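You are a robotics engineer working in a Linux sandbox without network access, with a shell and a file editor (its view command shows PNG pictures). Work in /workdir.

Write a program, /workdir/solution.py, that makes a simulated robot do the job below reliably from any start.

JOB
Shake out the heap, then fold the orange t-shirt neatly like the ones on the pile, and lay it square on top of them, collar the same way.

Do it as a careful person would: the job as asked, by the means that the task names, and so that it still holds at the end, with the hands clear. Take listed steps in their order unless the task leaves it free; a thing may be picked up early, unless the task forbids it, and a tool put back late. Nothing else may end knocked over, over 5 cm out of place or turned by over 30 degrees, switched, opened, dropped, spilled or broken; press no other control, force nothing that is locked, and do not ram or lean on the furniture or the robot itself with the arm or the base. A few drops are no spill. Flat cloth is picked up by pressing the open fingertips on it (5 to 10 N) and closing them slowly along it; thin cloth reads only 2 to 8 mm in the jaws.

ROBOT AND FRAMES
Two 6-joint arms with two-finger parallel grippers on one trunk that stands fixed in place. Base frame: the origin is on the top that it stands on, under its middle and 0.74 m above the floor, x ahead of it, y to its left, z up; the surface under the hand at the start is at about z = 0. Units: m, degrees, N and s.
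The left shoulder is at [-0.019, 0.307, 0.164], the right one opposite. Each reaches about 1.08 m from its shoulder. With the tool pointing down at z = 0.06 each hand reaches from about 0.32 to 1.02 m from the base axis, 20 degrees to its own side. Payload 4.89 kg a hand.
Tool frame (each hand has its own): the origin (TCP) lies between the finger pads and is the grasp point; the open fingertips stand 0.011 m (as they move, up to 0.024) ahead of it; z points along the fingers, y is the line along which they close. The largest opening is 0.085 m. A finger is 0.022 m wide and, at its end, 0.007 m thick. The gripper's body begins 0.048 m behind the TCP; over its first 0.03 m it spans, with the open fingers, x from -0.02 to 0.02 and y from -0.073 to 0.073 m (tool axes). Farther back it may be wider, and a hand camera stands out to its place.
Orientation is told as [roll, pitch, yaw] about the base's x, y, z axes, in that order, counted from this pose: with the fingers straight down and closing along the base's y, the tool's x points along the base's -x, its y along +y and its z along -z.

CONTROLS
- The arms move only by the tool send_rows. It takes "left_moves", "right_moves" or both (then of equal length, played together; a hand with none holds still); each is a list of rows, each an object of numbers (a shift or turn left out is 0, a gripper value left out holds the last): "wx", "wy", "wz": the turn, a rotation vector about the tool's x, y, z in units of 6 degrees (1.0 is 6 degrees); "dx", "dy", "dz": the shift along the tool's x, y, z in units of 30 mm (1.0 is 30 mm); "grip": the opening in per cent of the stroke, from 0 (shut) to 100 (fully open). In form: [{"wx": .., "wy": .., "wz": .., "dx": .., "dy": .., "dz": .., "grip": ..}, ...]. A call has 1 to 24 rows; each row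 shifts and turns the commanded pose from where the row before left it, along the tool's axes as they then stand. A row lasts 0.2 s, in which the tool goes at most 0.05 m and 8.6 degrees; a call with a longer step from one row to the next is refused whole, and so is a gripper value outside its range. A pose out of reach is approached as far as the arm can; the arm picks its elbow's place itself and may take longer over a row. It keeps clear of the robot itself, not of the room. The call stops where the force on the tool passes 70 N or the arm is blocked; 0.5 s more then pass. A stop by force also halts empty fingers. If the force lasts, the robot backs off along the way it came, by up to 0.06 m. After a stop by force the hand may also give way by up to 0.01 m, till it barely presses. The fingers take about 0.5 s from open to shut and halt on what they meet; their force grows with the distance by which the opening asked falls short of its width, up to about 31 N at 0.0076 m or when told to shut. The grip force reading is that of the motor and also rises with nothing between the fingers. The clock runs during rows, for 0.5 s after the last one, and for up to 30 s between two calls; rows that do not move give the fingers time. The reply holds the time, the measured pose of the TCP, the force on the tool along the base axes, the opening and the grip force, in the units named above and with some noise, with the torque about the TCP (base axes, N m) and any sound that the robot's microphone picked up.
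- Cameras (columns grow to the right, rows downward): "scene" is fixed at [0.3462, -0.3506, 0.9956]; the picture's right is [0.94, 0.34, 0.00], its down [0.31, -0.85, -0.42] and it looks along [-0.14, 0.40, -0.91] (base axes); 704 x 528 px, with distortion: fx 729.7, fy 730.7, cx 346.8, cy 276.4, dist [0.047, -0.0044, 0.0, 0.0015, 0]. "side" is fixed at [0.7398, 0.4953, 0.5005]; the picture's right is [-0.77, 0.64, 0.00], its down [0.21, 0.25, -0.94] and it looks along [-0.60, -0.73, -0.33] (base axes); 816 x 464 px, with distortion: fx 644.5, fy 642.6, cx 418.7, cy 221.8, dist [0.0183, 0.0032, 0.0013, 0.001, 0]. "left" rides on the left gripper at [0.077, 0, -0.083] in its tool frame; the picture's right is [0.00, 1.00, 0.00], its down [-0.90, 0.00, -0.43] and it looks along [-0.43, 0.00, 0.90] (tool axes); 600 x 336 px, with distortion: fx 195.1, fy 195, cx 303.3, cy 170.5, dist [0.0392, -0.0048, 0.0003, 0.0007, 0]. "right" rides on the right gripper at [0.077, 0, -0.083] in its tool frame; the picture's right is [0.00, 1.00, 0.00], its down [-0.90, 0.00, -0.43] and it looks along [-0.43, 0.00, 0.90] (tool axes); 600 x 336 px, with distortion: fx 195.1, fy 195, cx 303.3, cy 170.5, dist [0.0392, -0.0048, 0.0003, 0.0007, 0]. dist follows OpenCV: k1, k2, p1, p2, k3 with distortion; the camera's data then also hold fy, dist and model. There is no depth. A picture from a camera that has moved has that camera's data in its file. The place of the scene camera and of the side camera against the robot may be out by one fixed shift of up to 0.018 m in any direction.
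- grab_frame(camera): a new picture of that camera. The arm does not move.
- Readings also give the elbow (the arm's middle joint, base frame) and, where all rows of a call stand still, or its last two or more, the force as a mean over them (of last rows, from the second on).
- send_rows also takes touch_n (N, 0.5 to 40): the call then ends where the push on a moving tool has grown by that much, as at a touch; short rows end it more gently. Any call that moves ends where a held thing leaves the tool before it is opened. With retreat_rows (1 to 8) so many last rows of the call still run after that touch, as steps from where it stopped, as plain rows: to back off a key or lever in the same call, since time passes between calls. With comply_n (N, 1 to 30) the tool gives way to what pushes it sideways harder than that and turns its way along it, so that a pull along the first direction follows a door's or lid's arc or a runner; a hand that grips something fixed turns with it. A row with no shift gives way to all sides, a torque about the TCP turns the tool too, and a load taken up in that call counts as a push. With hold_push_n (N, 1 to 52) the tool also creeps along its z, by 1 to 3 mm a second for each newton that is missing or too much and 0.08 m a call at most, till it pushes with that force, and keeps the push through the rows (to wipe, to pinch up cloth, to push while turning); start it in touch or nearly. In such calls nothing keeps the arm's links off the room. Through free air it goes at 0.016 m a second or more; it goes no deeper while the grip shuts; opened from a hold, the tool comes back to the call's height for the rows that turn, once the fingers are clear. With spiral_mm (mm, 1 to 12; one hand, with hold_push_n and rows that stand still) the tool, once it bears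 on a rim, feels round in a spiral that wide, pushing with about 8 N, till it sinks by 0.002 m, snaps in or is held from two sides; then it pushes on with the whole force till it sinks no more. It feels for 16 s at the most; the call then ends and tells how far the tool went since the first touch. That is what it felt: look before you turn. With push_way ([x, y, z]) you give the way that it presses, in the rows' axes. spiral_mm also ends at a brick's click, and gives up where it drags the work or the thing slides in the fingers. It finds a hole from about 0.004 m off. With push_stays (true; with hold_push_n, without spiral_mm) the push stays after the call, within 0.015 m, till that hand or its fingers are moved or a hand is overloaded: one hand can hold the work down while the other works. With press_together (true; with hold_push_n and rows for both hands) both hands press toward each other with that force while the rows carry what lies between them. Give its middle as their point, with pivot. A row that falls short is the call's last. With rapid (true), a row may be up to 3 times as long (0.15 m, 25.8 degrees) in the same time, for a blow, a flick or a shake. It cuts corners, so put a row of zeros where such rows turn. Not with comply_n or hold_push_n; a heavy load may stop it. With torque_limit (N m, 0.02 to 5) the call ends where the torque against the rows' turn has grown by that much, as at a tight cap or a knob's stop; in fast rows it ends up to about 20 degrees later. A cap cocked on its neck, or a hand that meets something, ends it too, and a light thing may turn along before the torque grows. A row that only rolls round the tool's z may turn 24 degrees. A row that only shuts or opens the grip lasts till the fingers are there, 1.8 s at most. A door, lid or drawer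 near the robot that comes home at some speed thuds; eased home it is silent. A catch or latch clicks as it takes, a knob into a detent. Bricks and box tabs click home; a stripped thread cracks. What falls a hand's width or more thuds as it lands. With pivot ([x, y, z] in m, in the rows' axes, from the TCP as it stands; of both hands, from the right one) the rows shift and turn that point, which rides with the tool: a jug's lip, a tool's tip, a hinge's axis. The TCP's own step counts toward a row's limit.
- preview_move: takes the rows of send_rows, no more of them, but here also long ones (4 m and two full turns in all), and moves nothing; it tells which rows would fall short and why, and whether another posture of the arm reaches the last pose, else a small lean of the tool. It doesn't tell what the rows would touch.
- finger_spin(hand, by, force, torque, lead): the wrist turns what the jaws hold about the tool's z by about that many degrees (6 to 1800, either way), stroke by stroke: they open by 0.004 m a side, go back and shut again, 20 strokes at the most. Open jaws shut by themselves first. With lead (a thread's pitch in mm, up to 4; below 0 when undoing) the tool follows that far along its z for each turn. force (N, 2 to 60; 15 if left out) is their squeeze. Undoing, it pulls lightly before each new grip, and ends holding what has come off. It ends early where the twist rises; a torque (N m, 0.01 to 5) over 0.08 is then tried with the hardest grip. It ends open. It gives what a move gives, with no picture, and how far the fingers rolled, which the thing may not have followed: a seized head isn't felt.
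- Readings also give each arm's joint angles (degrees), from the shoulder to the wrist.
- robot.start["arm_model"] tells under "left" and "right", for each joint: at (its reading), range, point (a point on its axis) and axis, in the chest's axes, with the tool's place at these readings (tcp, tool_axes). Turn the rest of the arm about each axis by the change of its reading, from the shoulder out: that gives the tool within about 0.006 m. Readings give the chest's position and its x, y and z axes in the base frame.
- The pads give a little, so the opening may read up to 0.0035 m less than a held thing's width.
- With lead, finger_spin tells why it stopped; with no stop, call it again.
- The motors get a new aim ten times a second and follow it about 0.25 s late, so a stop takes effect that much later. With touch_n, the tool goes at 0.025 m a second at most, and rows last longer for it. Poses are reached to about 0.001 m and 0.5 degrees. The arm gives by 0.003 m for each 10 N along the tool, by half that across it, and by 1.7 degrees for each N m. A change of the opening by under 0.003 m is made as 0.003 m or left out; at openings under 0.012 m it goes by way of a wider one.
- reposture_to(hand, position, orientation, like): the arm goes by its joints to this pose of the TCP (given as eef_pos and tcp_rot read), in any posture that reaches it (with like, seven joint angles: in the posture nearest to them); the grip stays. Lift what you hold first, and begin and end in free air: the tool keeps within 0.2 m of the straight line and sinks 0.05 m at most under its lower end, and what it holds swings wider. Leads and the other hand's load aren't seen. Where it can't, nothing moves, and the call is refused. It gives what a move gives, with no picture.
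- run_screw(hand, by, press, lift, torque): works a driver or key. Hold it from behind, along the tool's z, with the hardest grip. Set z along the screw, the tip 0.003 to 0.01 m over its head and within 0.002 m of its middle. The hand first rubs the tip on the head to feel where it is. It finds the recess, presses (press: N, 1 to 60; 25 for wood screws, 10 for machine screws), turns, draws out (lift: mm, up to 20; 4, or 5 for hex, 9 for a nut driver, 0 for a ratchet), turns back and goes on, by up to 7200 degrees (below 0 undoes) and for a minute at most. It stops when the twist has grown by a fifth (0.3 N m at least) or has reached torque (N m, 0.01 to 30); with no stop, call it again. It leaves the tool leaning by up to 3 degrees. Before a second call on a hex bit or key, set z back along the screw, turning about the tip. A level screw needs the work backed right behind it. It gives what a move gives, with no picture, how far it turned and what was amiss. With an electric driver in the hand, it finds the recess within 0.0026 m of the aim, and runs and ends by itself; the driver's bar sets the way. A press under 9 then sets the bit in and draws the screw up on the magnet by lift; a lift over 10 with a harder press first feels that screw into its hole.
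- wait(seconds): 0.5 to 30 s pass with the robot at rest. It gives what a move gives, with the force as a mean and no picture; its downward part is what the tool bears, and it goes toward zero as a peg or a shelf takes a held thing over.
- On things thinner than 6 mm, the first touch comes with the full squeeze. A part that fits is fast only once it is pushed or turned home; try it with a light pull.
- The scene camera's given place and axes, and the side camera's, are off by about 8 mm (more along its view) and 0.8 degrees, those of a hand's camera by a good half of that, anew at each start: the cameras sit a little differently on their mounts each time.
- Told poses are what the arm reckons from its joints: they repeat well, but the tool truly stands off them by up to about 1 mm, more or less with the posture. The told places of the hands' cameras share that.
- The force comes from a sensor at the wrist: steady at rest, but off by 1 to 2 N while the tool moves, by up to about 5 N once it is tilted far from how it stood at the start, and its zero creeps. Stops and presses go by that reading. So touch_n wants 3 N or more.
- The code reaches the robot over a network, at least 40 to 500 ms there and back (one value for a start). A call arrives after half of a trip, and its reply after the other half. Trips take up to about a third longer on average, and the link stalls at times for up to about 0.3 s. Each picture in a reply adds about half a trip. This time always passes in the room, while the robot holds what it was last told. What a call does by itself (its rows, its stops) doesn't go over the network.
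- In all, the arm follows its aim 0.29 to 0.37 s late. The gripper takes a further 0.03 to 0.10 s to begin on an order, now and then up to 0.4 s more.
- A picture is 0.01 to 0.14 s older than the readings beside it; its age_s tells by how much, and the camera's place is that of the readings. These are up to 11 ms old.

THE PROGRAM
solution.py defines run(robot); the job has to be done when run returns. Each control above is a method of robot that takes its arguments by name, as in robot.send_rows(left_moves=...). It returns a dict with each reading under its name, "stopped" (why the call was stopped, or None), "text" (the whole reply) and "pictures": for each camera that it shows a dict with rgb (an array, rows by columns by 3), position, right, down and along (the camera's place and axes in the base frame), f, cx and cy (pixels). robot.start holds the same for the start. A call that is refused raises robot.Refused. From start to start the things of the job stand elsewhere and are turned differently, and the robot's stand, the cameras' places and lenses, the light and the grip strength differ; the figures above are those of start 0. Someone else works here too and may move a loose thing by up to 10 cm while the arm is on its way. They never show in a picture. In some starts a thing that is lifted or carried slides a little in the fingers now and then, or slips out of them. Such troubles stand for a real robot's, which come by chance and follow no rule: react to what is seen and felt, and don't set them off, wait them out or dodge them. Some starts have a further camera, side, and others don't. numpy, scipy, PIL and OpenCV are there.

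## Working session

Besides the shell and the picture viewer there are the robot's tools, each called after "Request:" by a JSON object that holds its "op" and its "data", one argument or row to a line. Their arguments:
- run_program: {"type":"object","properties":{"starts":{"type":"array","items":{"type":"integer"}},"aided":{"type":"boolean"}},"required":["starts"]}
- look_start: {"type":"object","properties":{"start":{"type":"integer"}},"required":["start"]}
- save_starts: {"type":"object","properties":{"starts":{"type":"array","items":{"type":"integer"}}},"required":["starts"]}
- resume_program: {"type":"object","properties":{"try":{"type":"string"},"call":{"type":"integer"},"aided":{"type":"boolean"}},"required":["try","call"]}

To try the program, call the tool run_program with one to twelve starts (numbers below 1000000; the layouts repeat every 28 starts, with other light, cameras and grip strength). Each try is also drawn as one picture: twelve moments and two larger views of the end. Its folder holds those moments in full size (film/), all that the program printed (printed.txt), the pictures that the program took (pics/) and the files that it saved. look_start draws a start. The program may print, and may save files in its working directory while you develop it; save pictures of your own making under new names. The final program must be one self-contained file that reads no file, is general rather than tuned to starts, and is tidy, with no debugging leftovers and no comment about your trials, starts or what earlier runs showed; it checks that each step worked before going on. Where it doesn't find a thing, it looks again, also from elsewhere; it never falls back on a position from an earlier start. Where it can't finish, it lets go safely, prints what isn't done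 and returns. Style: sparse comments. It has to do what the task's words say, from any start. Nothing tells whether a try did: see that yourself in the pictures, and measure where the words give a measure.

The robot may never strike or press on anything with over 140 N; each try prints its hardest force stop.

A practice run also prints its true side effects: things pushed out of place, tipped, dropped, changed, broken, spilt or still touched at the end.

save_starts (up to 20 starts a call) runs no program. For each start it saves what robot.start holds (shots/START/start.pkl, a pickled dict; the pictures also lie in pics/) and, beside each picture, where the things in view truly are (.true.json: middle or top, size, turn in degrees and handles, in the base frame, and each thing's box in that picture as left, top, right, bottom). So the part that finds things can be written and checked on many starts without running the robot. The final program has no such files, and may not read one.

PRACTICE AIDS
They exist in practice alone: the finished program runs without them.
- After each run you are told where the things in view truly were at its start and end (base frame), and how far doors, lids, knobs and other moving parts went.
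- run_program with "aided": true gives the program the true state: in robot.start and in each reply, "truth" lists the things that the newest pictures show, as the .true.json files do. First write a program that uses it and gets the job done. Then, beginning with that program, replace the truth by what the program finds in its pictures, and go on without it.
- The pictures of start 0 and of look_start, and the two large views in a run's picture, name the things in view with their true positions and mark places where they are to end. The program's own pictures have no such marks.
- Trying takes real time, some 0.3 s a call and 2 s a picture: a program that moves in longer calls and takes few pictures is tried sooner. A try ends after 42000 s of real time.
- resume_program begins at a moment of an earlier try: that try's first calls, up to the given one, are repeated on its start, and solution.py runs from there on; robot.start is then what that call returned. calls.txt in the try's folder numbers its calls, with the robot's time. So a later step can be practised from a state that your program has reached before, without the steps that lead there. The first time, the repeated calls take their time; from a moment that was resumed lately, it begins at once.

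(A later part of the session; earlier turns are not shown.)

```bash
cd /workdir && ls dev && cat dev/final.sh dev/mk.sh && wc -l dev/p_*.py && cat dev/p_job.py
```

```text
ch.py
chain.py
d1.py
d2.py
dbg.py
dg.py
e1.py
e2.py
e3.py
fin.py
final.sh
fl.py
fl2.py
hf.py
hz.py
idx.py
jb.py
jd.py
lay.py
lib0.py
m1.py
mk.sh
mock.py
o1.py
o2.py
o3.py
off.py
ov.py
p_hand.py
p_job.py
p_kin.py
p_rig.py
p_rig_old.py
p_see.py
p_see_old.py
r1.py
r2.py
r2b.py
raw.py
rp.py
rv.py
s2.py
s2028.py
sel.py
sel2.py
show.py
sol_006.py
sol_007.py
sol_008.py
sol_012.py
sol_013.py
sol_014.py
sol_017.py
sol_018.py
sol_021.py
sol_022.py
sq.py
st.py
stage.py
t1.py
t10.py
t11.py
t12.py
t2.py
t3.py
t4.py
t5.py
t6.py
t7.py
t8.py
t9.py
tc.py
u.py
vis.py
#!/bin/bash
cd /workdir; cat dev/p_kin.py dev/p_rig.py dev/p_see.py dev/p_hand.py dev/p_job.py > solution.py
#!/bin/bash
# mk.sh exp [mock starts]
cd /workdir; e=$1; shift
cat dev/p_kin.py dev/p_rig.py $(ls dev/p_see.py 2>/dev/null) dev/p_hand.py dev/p_job.py dev/dbg.py > solution.py; echo "MOCK=__import__('os').environ.get('MOCK')" >> solution.py; cat dev/$e.py >> solution.py
[ $# -gt 0 ] && MOCK=1 python3 dev/mock.py "$@"
exit 0
  213 dev/p_hand.py
  519 dev/p_job.py
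  180 dev/p_kin.py
  279 dev/p_rig.py
  228 dev/p_rig_old.py
  226 dev/p_see.py
   39 dev/p_see_old.py
 1684 total


# ------------------------------------------------------------------- the job

HALF_FOLD = 0.195   # from the print to the half fold
SIDE_FOLD = 0.14    # from the shirt's middle to each side fold
REACH = 1.095       # from a shoulder to the fingertips, stretched out
INK = 0.11          # least contrast of the print


def again(step, *args):
    """Repeat a step, which looks anew each time, while its pinch misses."""
    for _ in range(3):
        with contextlib.suppress(Missed):
            return step(*args)
    raise Failed("the cloth could not be pinched")


class Job:
    def __init__(self, robot):
        self.rig = Hands(robot)
        self.left_to_do = "the shirt is neither shaken out, folded nor on the pile"
        self.keeper, self.on_pile = "left", False

    # -- finding the things

    def pile_corners(self, margin=0.0):
        return self.pile(*np.array([[1, 1, -1, -1], [1, -1, 1, -1]]) * (self.size[:, None] / 2 + margin))

    def chart(self, pic, z=0.004, overhang=0.0):
        """A picture on the table's plane, without the pile and without what lies past the edge."""
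        chart = Chart(pic, z)
        eye, corners = at(pic["position"]), self.pile_corners(0.015)
        outline = np.vstack([corners, eye + (corners - eye) * pic["position"][2] / (pic["position"][2] - self.top)])
        hidden = np.zeros(GRID.shape[:2], np.uint8)
        cv2.fillConvexPoly(hidden, cv2.convexHull(((outline[:, :2] - GRID[0, 0]) / CELL)[:, ::-1].astype(np.int32)), 1)
        free = (hidden == 0) & (self.table.local(GRID)[0] < self.edge + overhang)
        chart.cloth, chart.seen, chart.bare = chart.cloth & free, chart.seen & free, chart.bare & free
        return chart

    def shirt(self, pic, z=0.004, region=True):
        found = patches(merged([self.chart(pic, z)])[0] & region)
        if not found:
            raise OutOfReach("the shirt is not in view")
        return found[0]

    def study(self, hand, place, read):
        """Read a picture of a place; if it does not show what it should, look again from elsewhere."""
        rig, out = self.rig, bearing(place - self.rig.arm[hand].base)
        rig.park(OTHER[hand])
        try:
            return read(rig.view(hand, place))
        except NotSeen:
            return read(rig.view(hand, place - 0.06 * heading(out), out + np.array([45, -45])))

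    def survey(self):
        rig, pics = self.rig, []
        for retry, place in enumerate(((0.36, 0.2, 0.45), (0.46, 0.25, 0.55), (0.3, 0.3, 0.6))):
            spots = {h: np.array(place) * [1, rig.arm[h].side, 1] for h in HANDS}
            yaws = {h: bearing(spots[h] - rig.arm[h].base) for h in HANDS}
            with contextlib.suppress(Failed):
                rig.travel({h: (spots[h], spin(heading(yaws[h] - 90), -10) @ down(yaws[h])) for h in HANDS})
                pics += [rig.photo(h) for h in HANDS]
                pile = self.read_table(pics)
                self.gauge(pile - 0.04 * retry * unit(pile))
                return self.feel_top()
            rig.forget()
        raise Failed("the table's edge, the pile and the heap were not all found")

    def read_table(self, pics):
        """Find the table's free edge and the heap; gives the pile's rough place."""
        found = patches(merged([Chart(pic, 0.03) for pic in pics[-2:]])[0], 0.015)
        if len(found) < 2:
            raise NotSeen("the pile and the heap are not both in view")
        contrast, normal, self.edge = table_edge([Chart(pic, 0.0) for pic in pics], GRID[found[0] | found[1]])
        if contrast < 0.006:
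            raise NotSeen("the table's edge does not stand out")
        pile, self.heap = (at(GRID[patch].mean(0)) for patch in found[:2])
        self.side = 1 if np.cross(pile, normal)[2] > 0 else -1
        self.near = "right" if self.side > 0 else "left"
        self.table = Frame((0, 0), bearing(normal), self.side)
        self.middle = self.table(self.edge - 0.245, -0.235)
        self.front = Frame(self.middle, 0)
        self.rig.rim = normal, self.edge
        return pile

    def outline(self, pic):
        chart = Chart(pic, self.top)
        for patch in patches(chart.cloth, 0.05):
            misfit, frame, length, width = fit_folded(chart.cloth, chart.bare, patch)
            contrast, mark = find_print(chart, patch, frame.angle + np.arange(-8, 9, 2))
            if misfit < 0.006 and contrast > INK:
                return frame, np.array([length, width]), mark
        raise NotSeen("the pile was not recognised")

    def gauge(self, place):
        """Measure the pile from three sides, which also gives its height and the camera's own error."""
        rig, hand = self.rig, self.near
        self.top, rig.bias[hand] = 0.03, np.zeros(3)
        out = bearing(place - rig.arm[hand].base)
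        rig.park(OTHER[hand])
        first = rig.view(hand, place, out + self.side * np.array([90, 75, 60]))
        p, axes = rig.pose[hand]
        aside = [{hand: (p + 0.16 * heading(out + turn), axes)} for turn in (180, 135, -135, 0, 90, -90)]
        rig.travel(next(filter(rig.joints, aside), aside[0]))
        second = rig.photo(hand)
        eyes = at(first["position"] - second["position"])
        marks = self.outline(first)[2].origin - self.outline(second)[2].origin
        shrink = eyes @ eyes / (eyes @ (eyes - marks))
        self.top = float(np.clip(first["position"][2] - shrink * (first["position"][2] - self.top), 0.015, 0.1))
        third = rig.view(hand, place, out - self.side * np.array([90, 75, 60]))
        error = self.outline(third)[0].origin - self.outline(first)[0].origin
        rig.bias[hand] = np.linalg.lstsq((axes - rig.pose[hand][1])[:2], error[:2], rcond=0.2)[0]
        self.pile, self.size, self.mark = self.outline(rig.unbiased(hand, third))
        self.held = 1 if self.pile.left @ self.pile.origin < 0 else -1

    def feel_top(self):
        """The pile's height by touch, which is surer than by sight."""
        level = self.rig.touch(self.near, self.pile.origin, self.top + 0.03, self.top - 0.015)
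        self.level = np.clip(level, self.top - 0.01, self.top + 0.015)

    def read_top(self, pic, above=0.0):
        """The print that lies uppermost on the pile."""
        chart = Chart(pic, self.top + above)
        contrast, mark = find_print(chart, self.mark.box(-0.13, 0.13, -0.13, 0.13), self.mark.angle + np.arange(-30, 31, 2))
        if contrast < INK:
            raise NotSeen("no print shows on top of the pile")
        return mark

    def track_pile(self):
        """Look whether the pile still lies where it lay, and follow it if not."""
        mark = self.study(self.near, self.pile.origin, self.read_top)
        turn = mark.angle - self.mark.angle
        if np.linalg.norm(mark.origin - self.mark.origin) > 0.009 or abs(turn) > 2.5:
            self.pile, self.mark = Frame(mark(*self.mark.local(self.pile.origin)), self.pile.angle + turn), mark

    def find_heap(self, hand):
        self.rig.park(OTHER[hand])
        for place in (self.heap, self.middle, self.table(0.1, -0.4), self.table(0.25, 0.1)):
            with contextlib.suppress(Failed):
                return self.shirt(self.rig.view(hand, place), 0.012)
        raise Failed("the shirt was not found on the table")

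    # -- shaking out

    def pinch_tip(self, hand, patch, merit, bite, width):
        """Pinch the best tip of a patch that the hand can get at."""
        merit = merit.copy()
        for _ in range(6 * patch.any()):
            tip, out = extreme(patch, merit)
            spot = tip - bite * out
            fingers = spot + np.outer([-1, 1], out) * (width / 2 + 0.005)
            off_pile = (np.abs(self.pile.local(fingers)) - self.size[:, None] / 2).max(0).min()
            if off_pile > 0.012 and self.table.local(tip)[0] < self.edge - 0.02:
                with contextlib.suppress(OutOfReach):
                    return self.rig.pinch({hand: (spot, out)}, width)
            merit[np.linalg.norm(GRID - tip[:2], axis=2) < 0.05] = merit.min()
        raise OutOfReach("the cloth lies out of reach")

    def take_heap(self):
        """Pinch the part of the shirt that sticks out most."""
        patch = self.find_heap(self.keeper)
        self.heap = at(GRID[patch].mean(0))
        thickest = CELL * ndimage.distance_transform_edt(patch).max()
        merit = CELL * ndimage.distance_transform_edt(~morph(patch, cv2.MORPH_OPEN, min(0.065, 0.8 * thickest)))
        self.pinch_tip(self.keeper, patch, merit, 0.014, 0.07)

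    def take_back(self):
        """Pinch the shirt on the pile by a shoulder."""
        hand, frame = "right" if self.held > 0 else "left", self.pile
        with contextlib.suppress(NotSeen):
            frame = self.study(self.near, self.pile.origin, lambda pic: self.read_top(pic, 0.025))
        self.rig.park(OTHER[hand])
        self.rig.pinch({hand: (frame(0.1, 0.08 * self.held, self.level), frame.left)}, feel=True)

    def get_hold(self):
        """Have the shirt in just one hand, the keeper."""
        rig = self.rig
        if not any(rig.holds(h) for h in HANDS):
            for hand in HANDS:
                rig.free(hand)
            if self.on_pile:
                again(self.take_back)
            else:
                with contextlib.suppress(NotSeen):
                    self.track_pile()
                again(self.take_heap)
        self.on_pile, self.heap = False, self.middle
        if not rig.holds(self.keeper):
            self.keeper = OTHER[self.keeper]
        rig.free(OTHER[self.keeper])

    def take_tip(self):
        """Shake the shirt in one hand, trail it on the table, and pinch its end with the other."""
        rig, hand, other = self.rig, self.keeper, OTHER[self.keeper]
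        way = Frame(self.middle, 55 * rig.arm[hand].side, rig.arm[hand].side)

        def trail(back, height, end):
            rig.park(other)
            rig.carry({hand: at(rig.tip(hand), max(rig.tip(hand)[2] + 0.02, 0.13))}, {hand: way(-0.02, 0, 0.82)}, speed=0.4)
            rig.shake((hand,))
            rig.carry({hand: way(back, 0, height)}, speed=0.3)
            rig.settle()
            rig.carry({hand: way(end - 0.16, 0, 0.27)}, {hand: way(end, 0, 0.245)})
            again(pinch_end)

        def pinch_end():
            pic = rig.view(other, way(-0.1), avoid=capsules((way(-0.1), rig.tip(hand), 0.07)))
            merit = np.linalg.norm(GRID - rig.tip(hand)[:2], axis=2) - 0.45 * way.local(GRID)[1]
            self.pinch_tip(other, self.shirt(pic, region=way.box(-0.4, 0.4, -0.25, 0.25)), merit, 0.012, 0.045)

        try:
            trail(-0.26, 0.78, 0.46)
        except OutOfReach:
            trail(-0.24, 0.58, 0.27)

    def lower_end(self, *pics):
        """What lies on the table in front of the hands, and where the table is bare."""
        cloth, bare = merged([self.chart(pic) for pic in pics])
        cloth &= self.front.box(-0.25, 0.12, -0.36, 0.36)
        return np.any([np.zeros_like(cloth), *patches(cloth, 0.003)], 0), bare

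    def lay_out(self, width):
        """Shake the shirt between both hands, draw its lower end over the table, and look at that."""
        self.rig.shake(HANDS)
        self.rig.bring(self.front, width, (-0.1, 0.535), (0.1, 0.345), (0.22, 0.305))
        return self.lower_end(*(self.rig.photo(h) for h in HANDS))

    def regrasp(self, merit):
        """While the keeper holds on, the other hand lets go and takes a tip of the lower end."""
        rig, hand = self.rig, OTHER[self.keeper]
        rig.release((hand,), 0.06)
        again(lambda: self.pinch_tip(hand, self.lower_end(rig.view(hand, self.front(-0.05)))[0], merit, 0.02, 0.055))

    def take_lowest(self):
        """Held diagonally, the shirt hangs short, with a sleeve lowest."""
        rig, front, other = self.rig, self.front, OTHER[self.keeper]
        side, (a, b) = rig.arm[other].side, front.local(GRID)
        rig.bring(front, rig.span()[1], (0.08, 0.55), (-0.09, 0.47), (0.05, 0.28))
        rig.carry({other: front(0.14, 0.2 * side, 0.09), self.keeper: front(0.2, -0.3 * side, 0.23)})
        self.regrasp(0.25 * side * b - a - np.maximum(side * b - 0.1, 0))

    def take_next(self):
        """Keep the newer hold, and take the corner that hangs below it."""
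        rig, front, other = self.rig, self.front, self.keeper
        side, (a, b), apart = rig.arm[other].side, front.local(GRID), min(rig.span()[1] - 0.03, 0.52)
        self.keeper = OTHER[other]

        def pair(ahead, aside, height, lead, rise):
            place = front(ahead, aside * side, height)
            return {self.keeper: place, other: place + apart * unit([lead, side, rise])}

        rig.bring(front, apart, (0.06, 0.68), speed=0.3)
        rig.carry(pair(-0.1, 0.08, 0.68, 0.25, 0.12))
        rig.settle()
        rig.carry(pair(0.1, -0.14, 0.39, 0.2, 0.1), pair(0.2, -0.28, 0.24, -0.1, -0.28))
        self.regrasp(-0.4 * side * b - a)

    def read_hem(self, pic):
        corners = find_hem(*self.lower_end(pic))
        if not corners:
            raise NotSeen("the hem does not lie straight")
        return corners

    def take_hem(self):
        def pinch_corners():
            left, right = self.study(OTHER[self.near], self.front(-0.05), self.read_hem)
            hem = Frame(right, bearing(left - right) - 90)
            self.rig.pinch({"left": (left + 0.016 * hem.ahead - 0.022 * hem.left, hem.ahead), "right": (hem(0.016, 0.022), hem.ahead)})

        self.rig.bring(self.front, 0.3, (0.16, 0.18))
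        self.rig.bring(self.front, 0.26, (0.14, 0.08))
        self.rig.release(HANDS, 0.06)
        again(pinch_corners)
        self.rig.lift(HANDS, 0.1)

    def change_hands(self):
        """Turn the shirt round: lay both held corners down in a row, and take each with the other hand."""
        rig, row = self.rig, Frame(self.front(0.07), 90 * self.side)
        rig.bring(Frame(self.front(0.02), 70 * self.side), 0.28, (0.1, 0.7), speed=0.3)
        rig.bring(Frame(self.front(-0.03), 80 * self.side), 0.26, (0.19, 0.24))
        rig.bring(row, 0.24, (0.04, 0.05), (-0.012, 0.015))
        corners = {OTHER[h]: (at(rig.tip(h)) + 0.012 * row.ahead, row.ahead) for h in HANDS}
        rig.release(HANDS, 0.04)
        for hand in HANDS:
            rig.park(hand)
        rig.pinch(corners)

    def lane(self):
        """The strip beside the pile in which the shirt is laid flat: a frame on the table's edge, and where it begins."""
        beside = -self.table.local(self.pile_corners())[1].max()
        return Frame(self.table(self.edge, -np.clip(beside - 0.265, 0.17, 0.235)), self.table.angle), max(-0.395, 0.05 - self.edge)

    def lay_chest(self):
        """Shake the shirt by its hem and lay its far half down; tells whether that fills the lane, and shows the print."""
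        rig, (lane, back) = self.rig, self.lane()
        width = min(rig.span()[1], 0.43) - 0.005
        rig.bring(lane, width, (back + 0.14, 0.73), speed=0.35)
        rig.shake(HANDS)
        rig.settle()
        rig.bring(lane, width, (back, 0.69), (back, 0.66), (-0.08, 0.39), (0, 0.32))
        charts = [self.chart(rig.photo(h)) for h in HANDS]
        chest, angles = lane.box(back + 0.08, back + 0.24, -0.08, 0.08), lane.angle + np.arange(-10, 11, 2)
        filled = merged(charts)[0][lane.box(back + 0.1, back + 0.24, -0.16, 0.16)].mean() > 0.8
        return filled, any(find_print(chart, chest, angles)[0] > INK for chart in charts)

    def open_out(self):
        """Go from corner to corner till the shirt is held by its hem, print up."""
        rig, turn = self.rig, False
        for _ in range(9):
            rig.lift(HANDS, 0.1)
            rig.bring(self.front, min(rig.span()[1], 0.62), (0.05, 0.6), speed=0.35)
            width = rig.stretch()
            by_hem, diagonal = 0.36 < width < 0.51, False
            if width > 0.54:
                cloth, bare = self.lay_out(width)
                by_hem, diagonal = bool(find_hem(cloth, bare)), width > 0.63 and cloth.sum() * CELL ** 2 < 0.04
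                if by_hem:
                    self.take_hem()
            if by_hem:
                by_hem, print_up = self.lay_chest()
                if print_up:
                    return
            turn = by_hem and not turn
            (self.change_hands if turn else self.take_lowest if diagonal else self.take_next)()
        self.keeper = OTHER[self.keeper]
        raise Failed("the shirt did not open out")

    def lay_flat(self):
        """Draw the shirt out flat, and leave it with its hem over the table's edge."""
        rig, (lane, back), width = self.rig, self.lane(), self.rig.span()[1]
        rig.bring(lane, width, (0.15, 0.19))
        with contextlib.suppress(Failed):
            rig.bring(lane, width, (0.25, 0.09))
        rig.pause(3)
        rig.settle()
        # The shirt is longer than the table is deep: with the collar tucked under, little enough overhangs.
        rig.bring(lane, width, (0.15, 0.2), (-0.03, 0.45), (back + 0.16, 0.72), speed=0.35)
        rig.settle()
        rig.bring(lane, width, (back + 0.12, 0.7), (back, 0.595), speed=0.2)
        rig.settle()
        rig.bring(lane, width, (back + 0.25, 0.375), (0.15, 0.09), (0.085, -0.1))
        rig.release(HANDS, 0.05, 0.25)

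    # -- folding

    def read_flat(self, pic, lane):
        """The frame in the middle of the line for the half fold, looking to the hem."""
        chart = self.chart(pic)
        contrast, mark = find_print(chart, lane.box(-0.45, -HALF_FOLD - 0.02, -0.08, 0.08), lane.angle + np.arange(-14, 15, 2))
        if contrast < INK:
            raise NotSeen("the shirt does not lie straight with its print up")
        return centred(chart, Frame(mark.origin + HALF_FOLD * lane.ahead, mark.angle), np.arange(-0.04, 0.05, 0.008))

    def bench(self):
        """Where the half-folded shirt fits best between mast, pile, arms and table edge."""
        angle = self.table.angle + (self.side * 65 if self.held == self.side else 180)
        base = self.rig.arm[self.near].base
        body = np.mgrid[0:0.33:7j, -BODY:BODY:9j].reshape(2, -1)

        def margin(frame):
            a, b = frame.local((0.025, 0))
            ends = np.abs(self.pile.local(frame(*body))) - self.size[:, None] / 2
            return min(np.hypot(max(a - 0.37, 0), max(abs(b) - BODY, 0)) - 0.06,
                       np.linalg.norm(np.maximum(ends, 0), axis=0).min() - 0.02,
                       min(self.edge - self.table.local(frame(0, side * 0.17))[0] for side in (1, -1)),
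                       (self.edge + 0.07 - max(self.table.local(frame(0.3, side * BODY))[0] for side in (1, -1))) / 2,
                       min(np.linalg.norm((frame(0, side * 0.19) - base)[:2]) for side in (1, -1)) - 0.265)

        return max((Frame((x, y), angle) for x in np.arange(0.25, 0.55, 0.01) for y in np.arange(-0.3, 0.3, 0.01)), key=margin)

    def halve(self, bench):
        """Lift the shirt by the line of its half fold and lay it down with the collar half on top."""
        rig, (lane, _) = self.rig, self.lane()
        crease = self.study(self.near, lane(-0.22), lambda pic: self.read_flat(pic, lane))
        back, width, hang = Frame(bench.origin, bench.angle + 180), 0.39, HALF_FOLD + 0.16

        def fold():
            rig.bring(rig.span()[0], width, (-0.01, 0.08), (-0.03, hang + 0.08), speed=0.3, square=False)
            rig.settle()
            rig.bring(back, width, (-0.2, hang + 0.1), speed=0.3, square=False)
            rig.shake(HANDS, 1, 0.08)
            rig.bring(back, width, (-hang - 0.04, hang + 0.04), square=False)
            rig.settle()
            rig.bring(back, width, (-hang - 0.01, hang - 0.01), (-0.22, 0.22), (-0.1, 0.11), (-0.035, 0.025), (-0.012, 0.012),
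                      speed=0.2, square=False)

        rig.pinch({h: (crease(0, rig.arm[h].side * width / 2), crease.ahead) for h in HANDS}, play=10, then=fold)
        fold()
        rig.release(HANDS, 0.04)

    def read_half(self, pic, bench):
        """A frame in the middle of the folded end that looks to the print, the way to the print, and the end's slant."""
        chart = self.chart(pic, 0.006, 0.05)
        contrast, mark = find_print(chart, bench.box(0.1, 0.27, -0.08, 0.08), bench.angle + np.arange(-14, 15, 2))
        across = np.arange(-0.16, 0.161, 0.01)
        line = line_fit(across, 0.08 + border(chart, mark(np.full_like(across, -0.08), across), -mark.ahead, 0.2))
        if contrast < INK or line is None or abs(line[0] - HALF_FOLD) > 0.03 or abs(line[1]) > 0.16:
            raise NotSeen("the half fold did not come out flat and square")
        angle = mark.angle + np.degrees(line[1]) * 2 / 3
        return Frame(mark.origin - line[0] * heading(angle), angle), line[0], line[1] / 3

    def stack(self, bench):
        """Lift the shirt by the line of one side fold; laying it on the pile folds both sides under."""
        rig, held, top = self.rig, self.held, self.level
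        half, to_print, slant = self.study(self.near, bench(0.17, 0.03 * held), lambda pic: self.read_half(pic, bench))
        collar, inset, width = "left" if held > 0 else "right", 0.02 - slant * held * SIDE_FOLD, 0.25
        spots = {collar: half(inset + width, held * SIDE_FOLD), OTHER[collar]: half(inset, held * SIDE_FOLD)}
        by_print = self.pile.local(self.mark.origin)[0] - to_print
        middle = (by_print - self.size[0] / 2) / 2 + inset + width / 2 + 0.001
        lane = Frame(self.pile(middle, -held * self.size[1] / 2), self.pile.angle - 90 * held)
        hang, over = 0.247, {collar: 0.015, OTHER[collar]: 0.031}

        def within_reach(h, ahead, height, aside=0.0):
            places = lane(ahead - np.arange(0, 0.2, 0.002), np.full(100, rig.arm[h].side * width / 2 + aside), top + height)
            return places[(np.linalg.norm(places - rig.arm[h].base, axis=1) < REACH).argmax()]

        # Where a hand cannot reach the far edge, the cloth is swung there, and drifts to that hand's side.
        lacks = {h: over[h] - lane.local(within_reach(h, over[h], hang + over[h]))[0] for h in HANDS}
        short, drift = max(lacks.values()), 0.26 * (lacks["left"] - lacks["right"])

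        def outward(by):
            return {h: within_reach(h, over[h] - by, hang + over[h] + by, -drift) for h in HANDS}

        def homeward(t, bow):
            ahead, height = (0.019 - self.size[1]) * t, 0.028 * t + bow
            return {h: within_reach(h, ahead + over[h] * (1 - t), height + (hang + over[h]) * (1 - t), drift * (t - 1)) for h in HANDS}

        def fold():
            rig.bring(rig.span()[0], width, (0.02, 0.1), (0.08, 0.56), speed=0.3, square=False)
            rig.shake(HANDS, 1, 0.06)
            rig.settle()
            rig.bring(lane, width, (-0.22, top + 0.53), square=False)
            rig.pause(7)
            rig.settle()
            rig.carry(outward(0.21), *([outward(short)] if short > 0.004 else []), outward(0), speed=max(0.16, 7 * short), square=False)
            rig.pause(4)
            rig.settle()
            rig.carry(homeward(0.2, -0.0105), homeward(0.5, 0.0075), homeward(0.8, 0.015), homeward(1, 0), speed=0.12, square=False)

        rig.pinch({h: (spots[h], half.left) for h in HANDS}, play=10, then=fold, thick=collar)
        fold()
        rig.send()
        self.on_pile = True
        rig.release(HANDS, 0.04, 0.12)

    def pat(self):
        """Pat down both side folds, working towards the folded end, whose corners stand up."""
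        self.rig.park(OTHER[self.near])
        along = np.array([0.27, 0.21, 0.16, 0.12, 0.09, 0.065, 0.04, 0.015]) - self.size[0] / 2
        for side in (-self.held, self.held):
            with contextlib.suppress(Failed):
                self.rig.dab(self.near, self.pile(along, side * (self.size[1] / 2 - 0.045), self.level + 0.015))

    def check(self, pic):
        """The print has to lie over that of the pile, with no cloth beyond the pile's outline."""
        mark, (a, b) = self.read_top(pic, 0.025), self.size / 2 + 0.03
        around = self.pile.box(-a - 0.08, a + 0.08, -b - 0.08, b + 0.08) & ~self.pile.box(-a, a, -b, b)
        beyond = patches(Chart(pic, self.top + 0.025).cloth & around, 0.0004)
        if np.abs(self.mark.local(mark.origin)).max() > 0.028 or abs(mark.angle - self.mark.angle) > 8 or beyond:
            raise NotSeen("the shirt does not lie neat and square on the pile")

    # -- the whole

    def attempt(self):
        self.get_hold()
        self.left_to_do = "the shirt is neither shaken out, folded nor on the pile"
        self.take_tip()
        self.open_out()
        self.lay_flat()
        self.left_to_do = "the shirt is not folded and not on the pile"
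        bench = self.bench()
        again(self.halve, bench)
        self.track_pile()
        again(self.stack, bench)
        self.left_to_do = "the shirt is on the pile, but not neatly"
        self.pat()
        self.study(self.near, self.pile.origin, self.check)

    def let_go(self):
        """Set down whatever is held in the middle of the table, and clear the hands away."""
        rig = self.rig
        with contextlib.suppress(Failed):
            rig.forget()
            for hand in [h for h in HANDS if rig.holds(h)][:1]:
                rig.free(OTHER[hand])
                rig.park(OTHER[hand])
                rig.carry({hand: rig.tip(hand) + 0.15 * UP}, {hand: at(self.middle, 0.8)}, {hand: at(self.middle, 0.12)})
                rig.send()
        for hand in HANDS:
            with contextlib.suppress(Failed):
                rig.forget()
                rig.free(hand)
                rig.park(hand)
                rig.send()

    def run(self):
        self.survey()
        for setbacks in itertools.count(1):
            began = self.rig.clock()
            try:
                return self.attempt()
            except Failed as trouble:
                if setbacks > 15 or self.rig.clock() > 1200:
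                    raise
                print("Starting over:", trouble)
            if self.rig.clock() < began + 8 or setbacks % 7 == 0:
                self.let_go()
                self.keeper = OTHER[self.keeper]
            self.rig.forget()


def run(robot):
    job = Job(robot)
    try:
        job.run()
    except Failed as trouble:
        job.let_go()
        print(f"Not done: {job.left_to_do} ({trouble}).")
```

```bash
cd /workdir && cat dev/d2.py
```

```text
VAR={}
#VAR
VAR={0:dict(hand='right'),1:dict(way=215),2:dict(way=0,hand='right'),5:dict(way=290),15:dict(way=40),7:dict(way=330,hand='right')}
P=dict(tmax=200,stop='open_out')
FAULT=__import__('os').environ.get('FAULT','')
def quick_survey(s):
    L=s.L; tr=s.truth_pile; s.pile=Frame(tr['centre'],tr['yaw']+90); s.size=np.array([.349,.273]); s.mark=Frame(s.pile(.008),s.pile.angle); s.top=.032; s.level=.039
    s.heap=at(s.spy.tr['centre']); s.edge=.5 if L in(2,3,10,15,26) else .45
    s.side=-1 if L==4 else 1; s.near='right' if s.side>0 else 'left'; s.table=Frame((0,0),45*s.side,s.side); s.middle=s.table(s.edge-.245,-.235); s.front=Frame(s.middle,0); s.rig.rim=s.table.ahead,s.edge
    s.held=1 if s.pile.left@s.pile.origin<0 else -1
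def run(robot):
    import pickle,traceback,inspect,io
    out=_sys.stdout
    _sys.stdout=open('log.txt','w') if not MOCK else io.StringIO() if 'quiet' in FAULT else out
    L=layout(robot); L=4 if L is None else L; spy=Spy(robot); P.update(VAR.get(L,{})); print('layout',L,VAR.get(L))
    job=Job(spy); job.L=L; job.spy=spy; rig=job.rig; meta=[]; notes=[]
    job.truth_pile=dict(centre=[k for k in PILES if PILES[k]==L][0],yaw=YAWS[L])
    if MOCK or not P.get('full'):
        job.survey=lambda: quick_survey(job); job.track_pile=lambda: None
    if MOCK:
        rng=np.random.default_rng(int(MOCK)); J=lambda k: rng.uniform(-k,k); st={}
        script=iter(P.get('script','diag side side hh hh side ss hhp').split())
        def stretch():
            st['s']=next(script); w=dict(diag=.74,side=.59+J(.06),hh=.45,hhp=.44,ss=.66)[st['s']]; rig.bring(rig.span()[0],w,(0,.6)); rig.send(); return w
        rig.stretch=stretch
        def wedge(p,q):
            f=Frame(p,bearing(q-p)+J(25)); a,b=f.local(GRID); return (a>0)&(a<.12)&(abs(b)<a*.5)|(np.hypot(a-.15,b)<.09)
        def shirt(c,z=0,region=True):
            if inspect.stack()[1].function=='find_heap': return wedge(at(spy.tr['own_corners'][2]),job.heap)
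            return wedge(Frame(job.middle,55*(1 if rig.holds('left') else -1))(-.15+J(.06),J(.04)),job.middle)
        def lower_end(*c):
            who=[f.function for f in inspect.stack()[1:7]]
            if 'take_lowest' in who: p=job.middle+[-.02+J(.06),-.1+J(.06),0]; return wedge(p,p+[.1,.04,0]),None
            if 'take_next' in who:
                k=rig.arm[job.keeper].side; t=rng.uniform(0,1); p=job.front(-.08+.16*t+J(.02),k*(-.06+.17*t)+J(.04)); return wedge(p,p+[.1,0,0]),None
            globals()['find_hem']=lambda *a: None if st['s']!='ss' else (job.middle+[-.02+J(.035),.25+J(.03),0],job.middle+[-.045+J(.035),-.21+J(.03),0])
            return np.ones(100 if st['s']=='diag' else 5000),None
        chest0=job.lay_chest
        def lay_chest(): chest0(); return True,st['s']=='hhp'
        job.shirt,job.lower_end,job.lay_chest=shirt,lower_end,lay_chest
        job.read_flat=lambda pic,lane: Frame(lane(-.11+J(.04),J(.02)),lane.angle+J(5))
        job.read_half=lambda pic,bench: (Frame(bench(J(.02),J(.02)),bench.angle+J(4)),.185,J(.02))
        job.check=lambda pic: None; P['tmax']=9e9; P['stop']=__import__('os').environ.get('STOP'); P['hand']=__import__('os').environ.get('HAND','left')
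    photo=rig.photo
    def logged(h):
        pic=photo(h); meta.append(dict({k:v for k,v in pic.items() if k!='rgb'},jpg=cv2.imencode('.jpg',pic['rgb'][...,::-1],[1,97])[1],call=spy.n,cam=h,truth=spy.tr,who=[f.function for f in inspect.stack()[1:9]]))
        if h=='right' and 'view' not in meta[-1]['who'][:1] and 'survey' not in meta[-1]['who']: scene('lay')
        return pic
    def scene(tag):
        if MOCK: return
        pic=spy.grab_frame(camera='scene')['pictures']['scene']; meta.append(dict({k:v for k,v in pic.items() if k!='rgb'},jpg=cv2.imencode('.jpg',pic['rgb'][...,::-1],[1,85])[1],call=spy.n,cam='scene',truth=spy.tr,who=[tag]))
    rig.photo=logged
    job.keeper=P.get('hand','left')
    if 'way' in P and not MOCK:
        tip0=job.pinch_tip
        def first(hand,patch,merit,*a):
            job.pinch_tip=tip0
            return tip0(hand,patch,GRID@heading(P['way'])[:2],*a)
        job.pinch_tip=first
    def held():
        C=np.array(spy.tr['own_corners']+[spy.tr['neck']]); t=[]
        for h in HANDS:
            e=np.linalg.norm(C-rig.tip(h),axis=1); o=np.argsort(e); t.append('+'.join('%s%d'%('hHSsN'[k],100*e[k]) for k in o[:2] if k==o[0] or e[k]<.13 or e[o[0]]>.05))
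        return '/'.join(t)
    stretch0=rig.stretch
    def stretched():
        w=stretch0(); scene('stretch'); notes.append('[%s w%.2f]'%(held(),w)); print('held',notes[-1]); return w
    rig.stretch=stretched
    for name in ('survey','get_hold','take_tip','open_out','take_lowest','take_next','change_hands','lay_chest','take_hem','lay_flat','halve','stack','pat','check'):
        def wrap(f,name=name):
            def g(*a,**k):
                print('==',name,flush=True)
                if name in('take_lowest','take_next','change_hands','get_hold') and spy.last['time_s']>P['tmax']: raise RuntimeError('time')
                if name in('take_lowest','take_next','change_hands','take_hem'): notes.append(name.split('_')[1])
                try: r=f(*a,**k)
                except Failed as e:
                    if not getattr(e,'told',0):
                        e.told=1; notes.append('!%s@%d: %s %s'%(name,spy.n,str(e)[:40],[f.name+':%d'%f.lineno for f in traceback.extract_tb(e.__traceback__)][1:3])); print('!!',notes[-1],flush=True); scene('failed')
                    if MOCK: raise RuntimeError('enough')
                    raise
                if name=='lay_chest': notes.append('chest(%s %d%d)'%(held(),*r))
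                if name=='survey': print('edge',job.table.angle,job.edge,'top',job.top)
                if name==P.get('stop'): raise RuntimeError('stop')
                return r
            return g
        setattr(job,name,wrap(getattr(job,name)))
    try:
        job.run(); notes.append('ok')
    except Exception as e:
        traceback.print_exc(file=_sys.stdout); notes.append('%r'%e)
    if not MOCK:
        q=spy.grab_frame(camera='scene'); print('END',q.get('truth'))
        pickle.dump(dict(meta=meta,pile=(job.pile.origin,job.pile.angle,job.size,job.top),end=q.get('truth')),open('meta.pkl','wb'))
        _sys.stdout.close()
    _sys.stdout=out; print(L,'t=%.0f'%spy.last['time_s'],' '.join(n for n in notes if not MOCK or n[0] not in '[c'))
```

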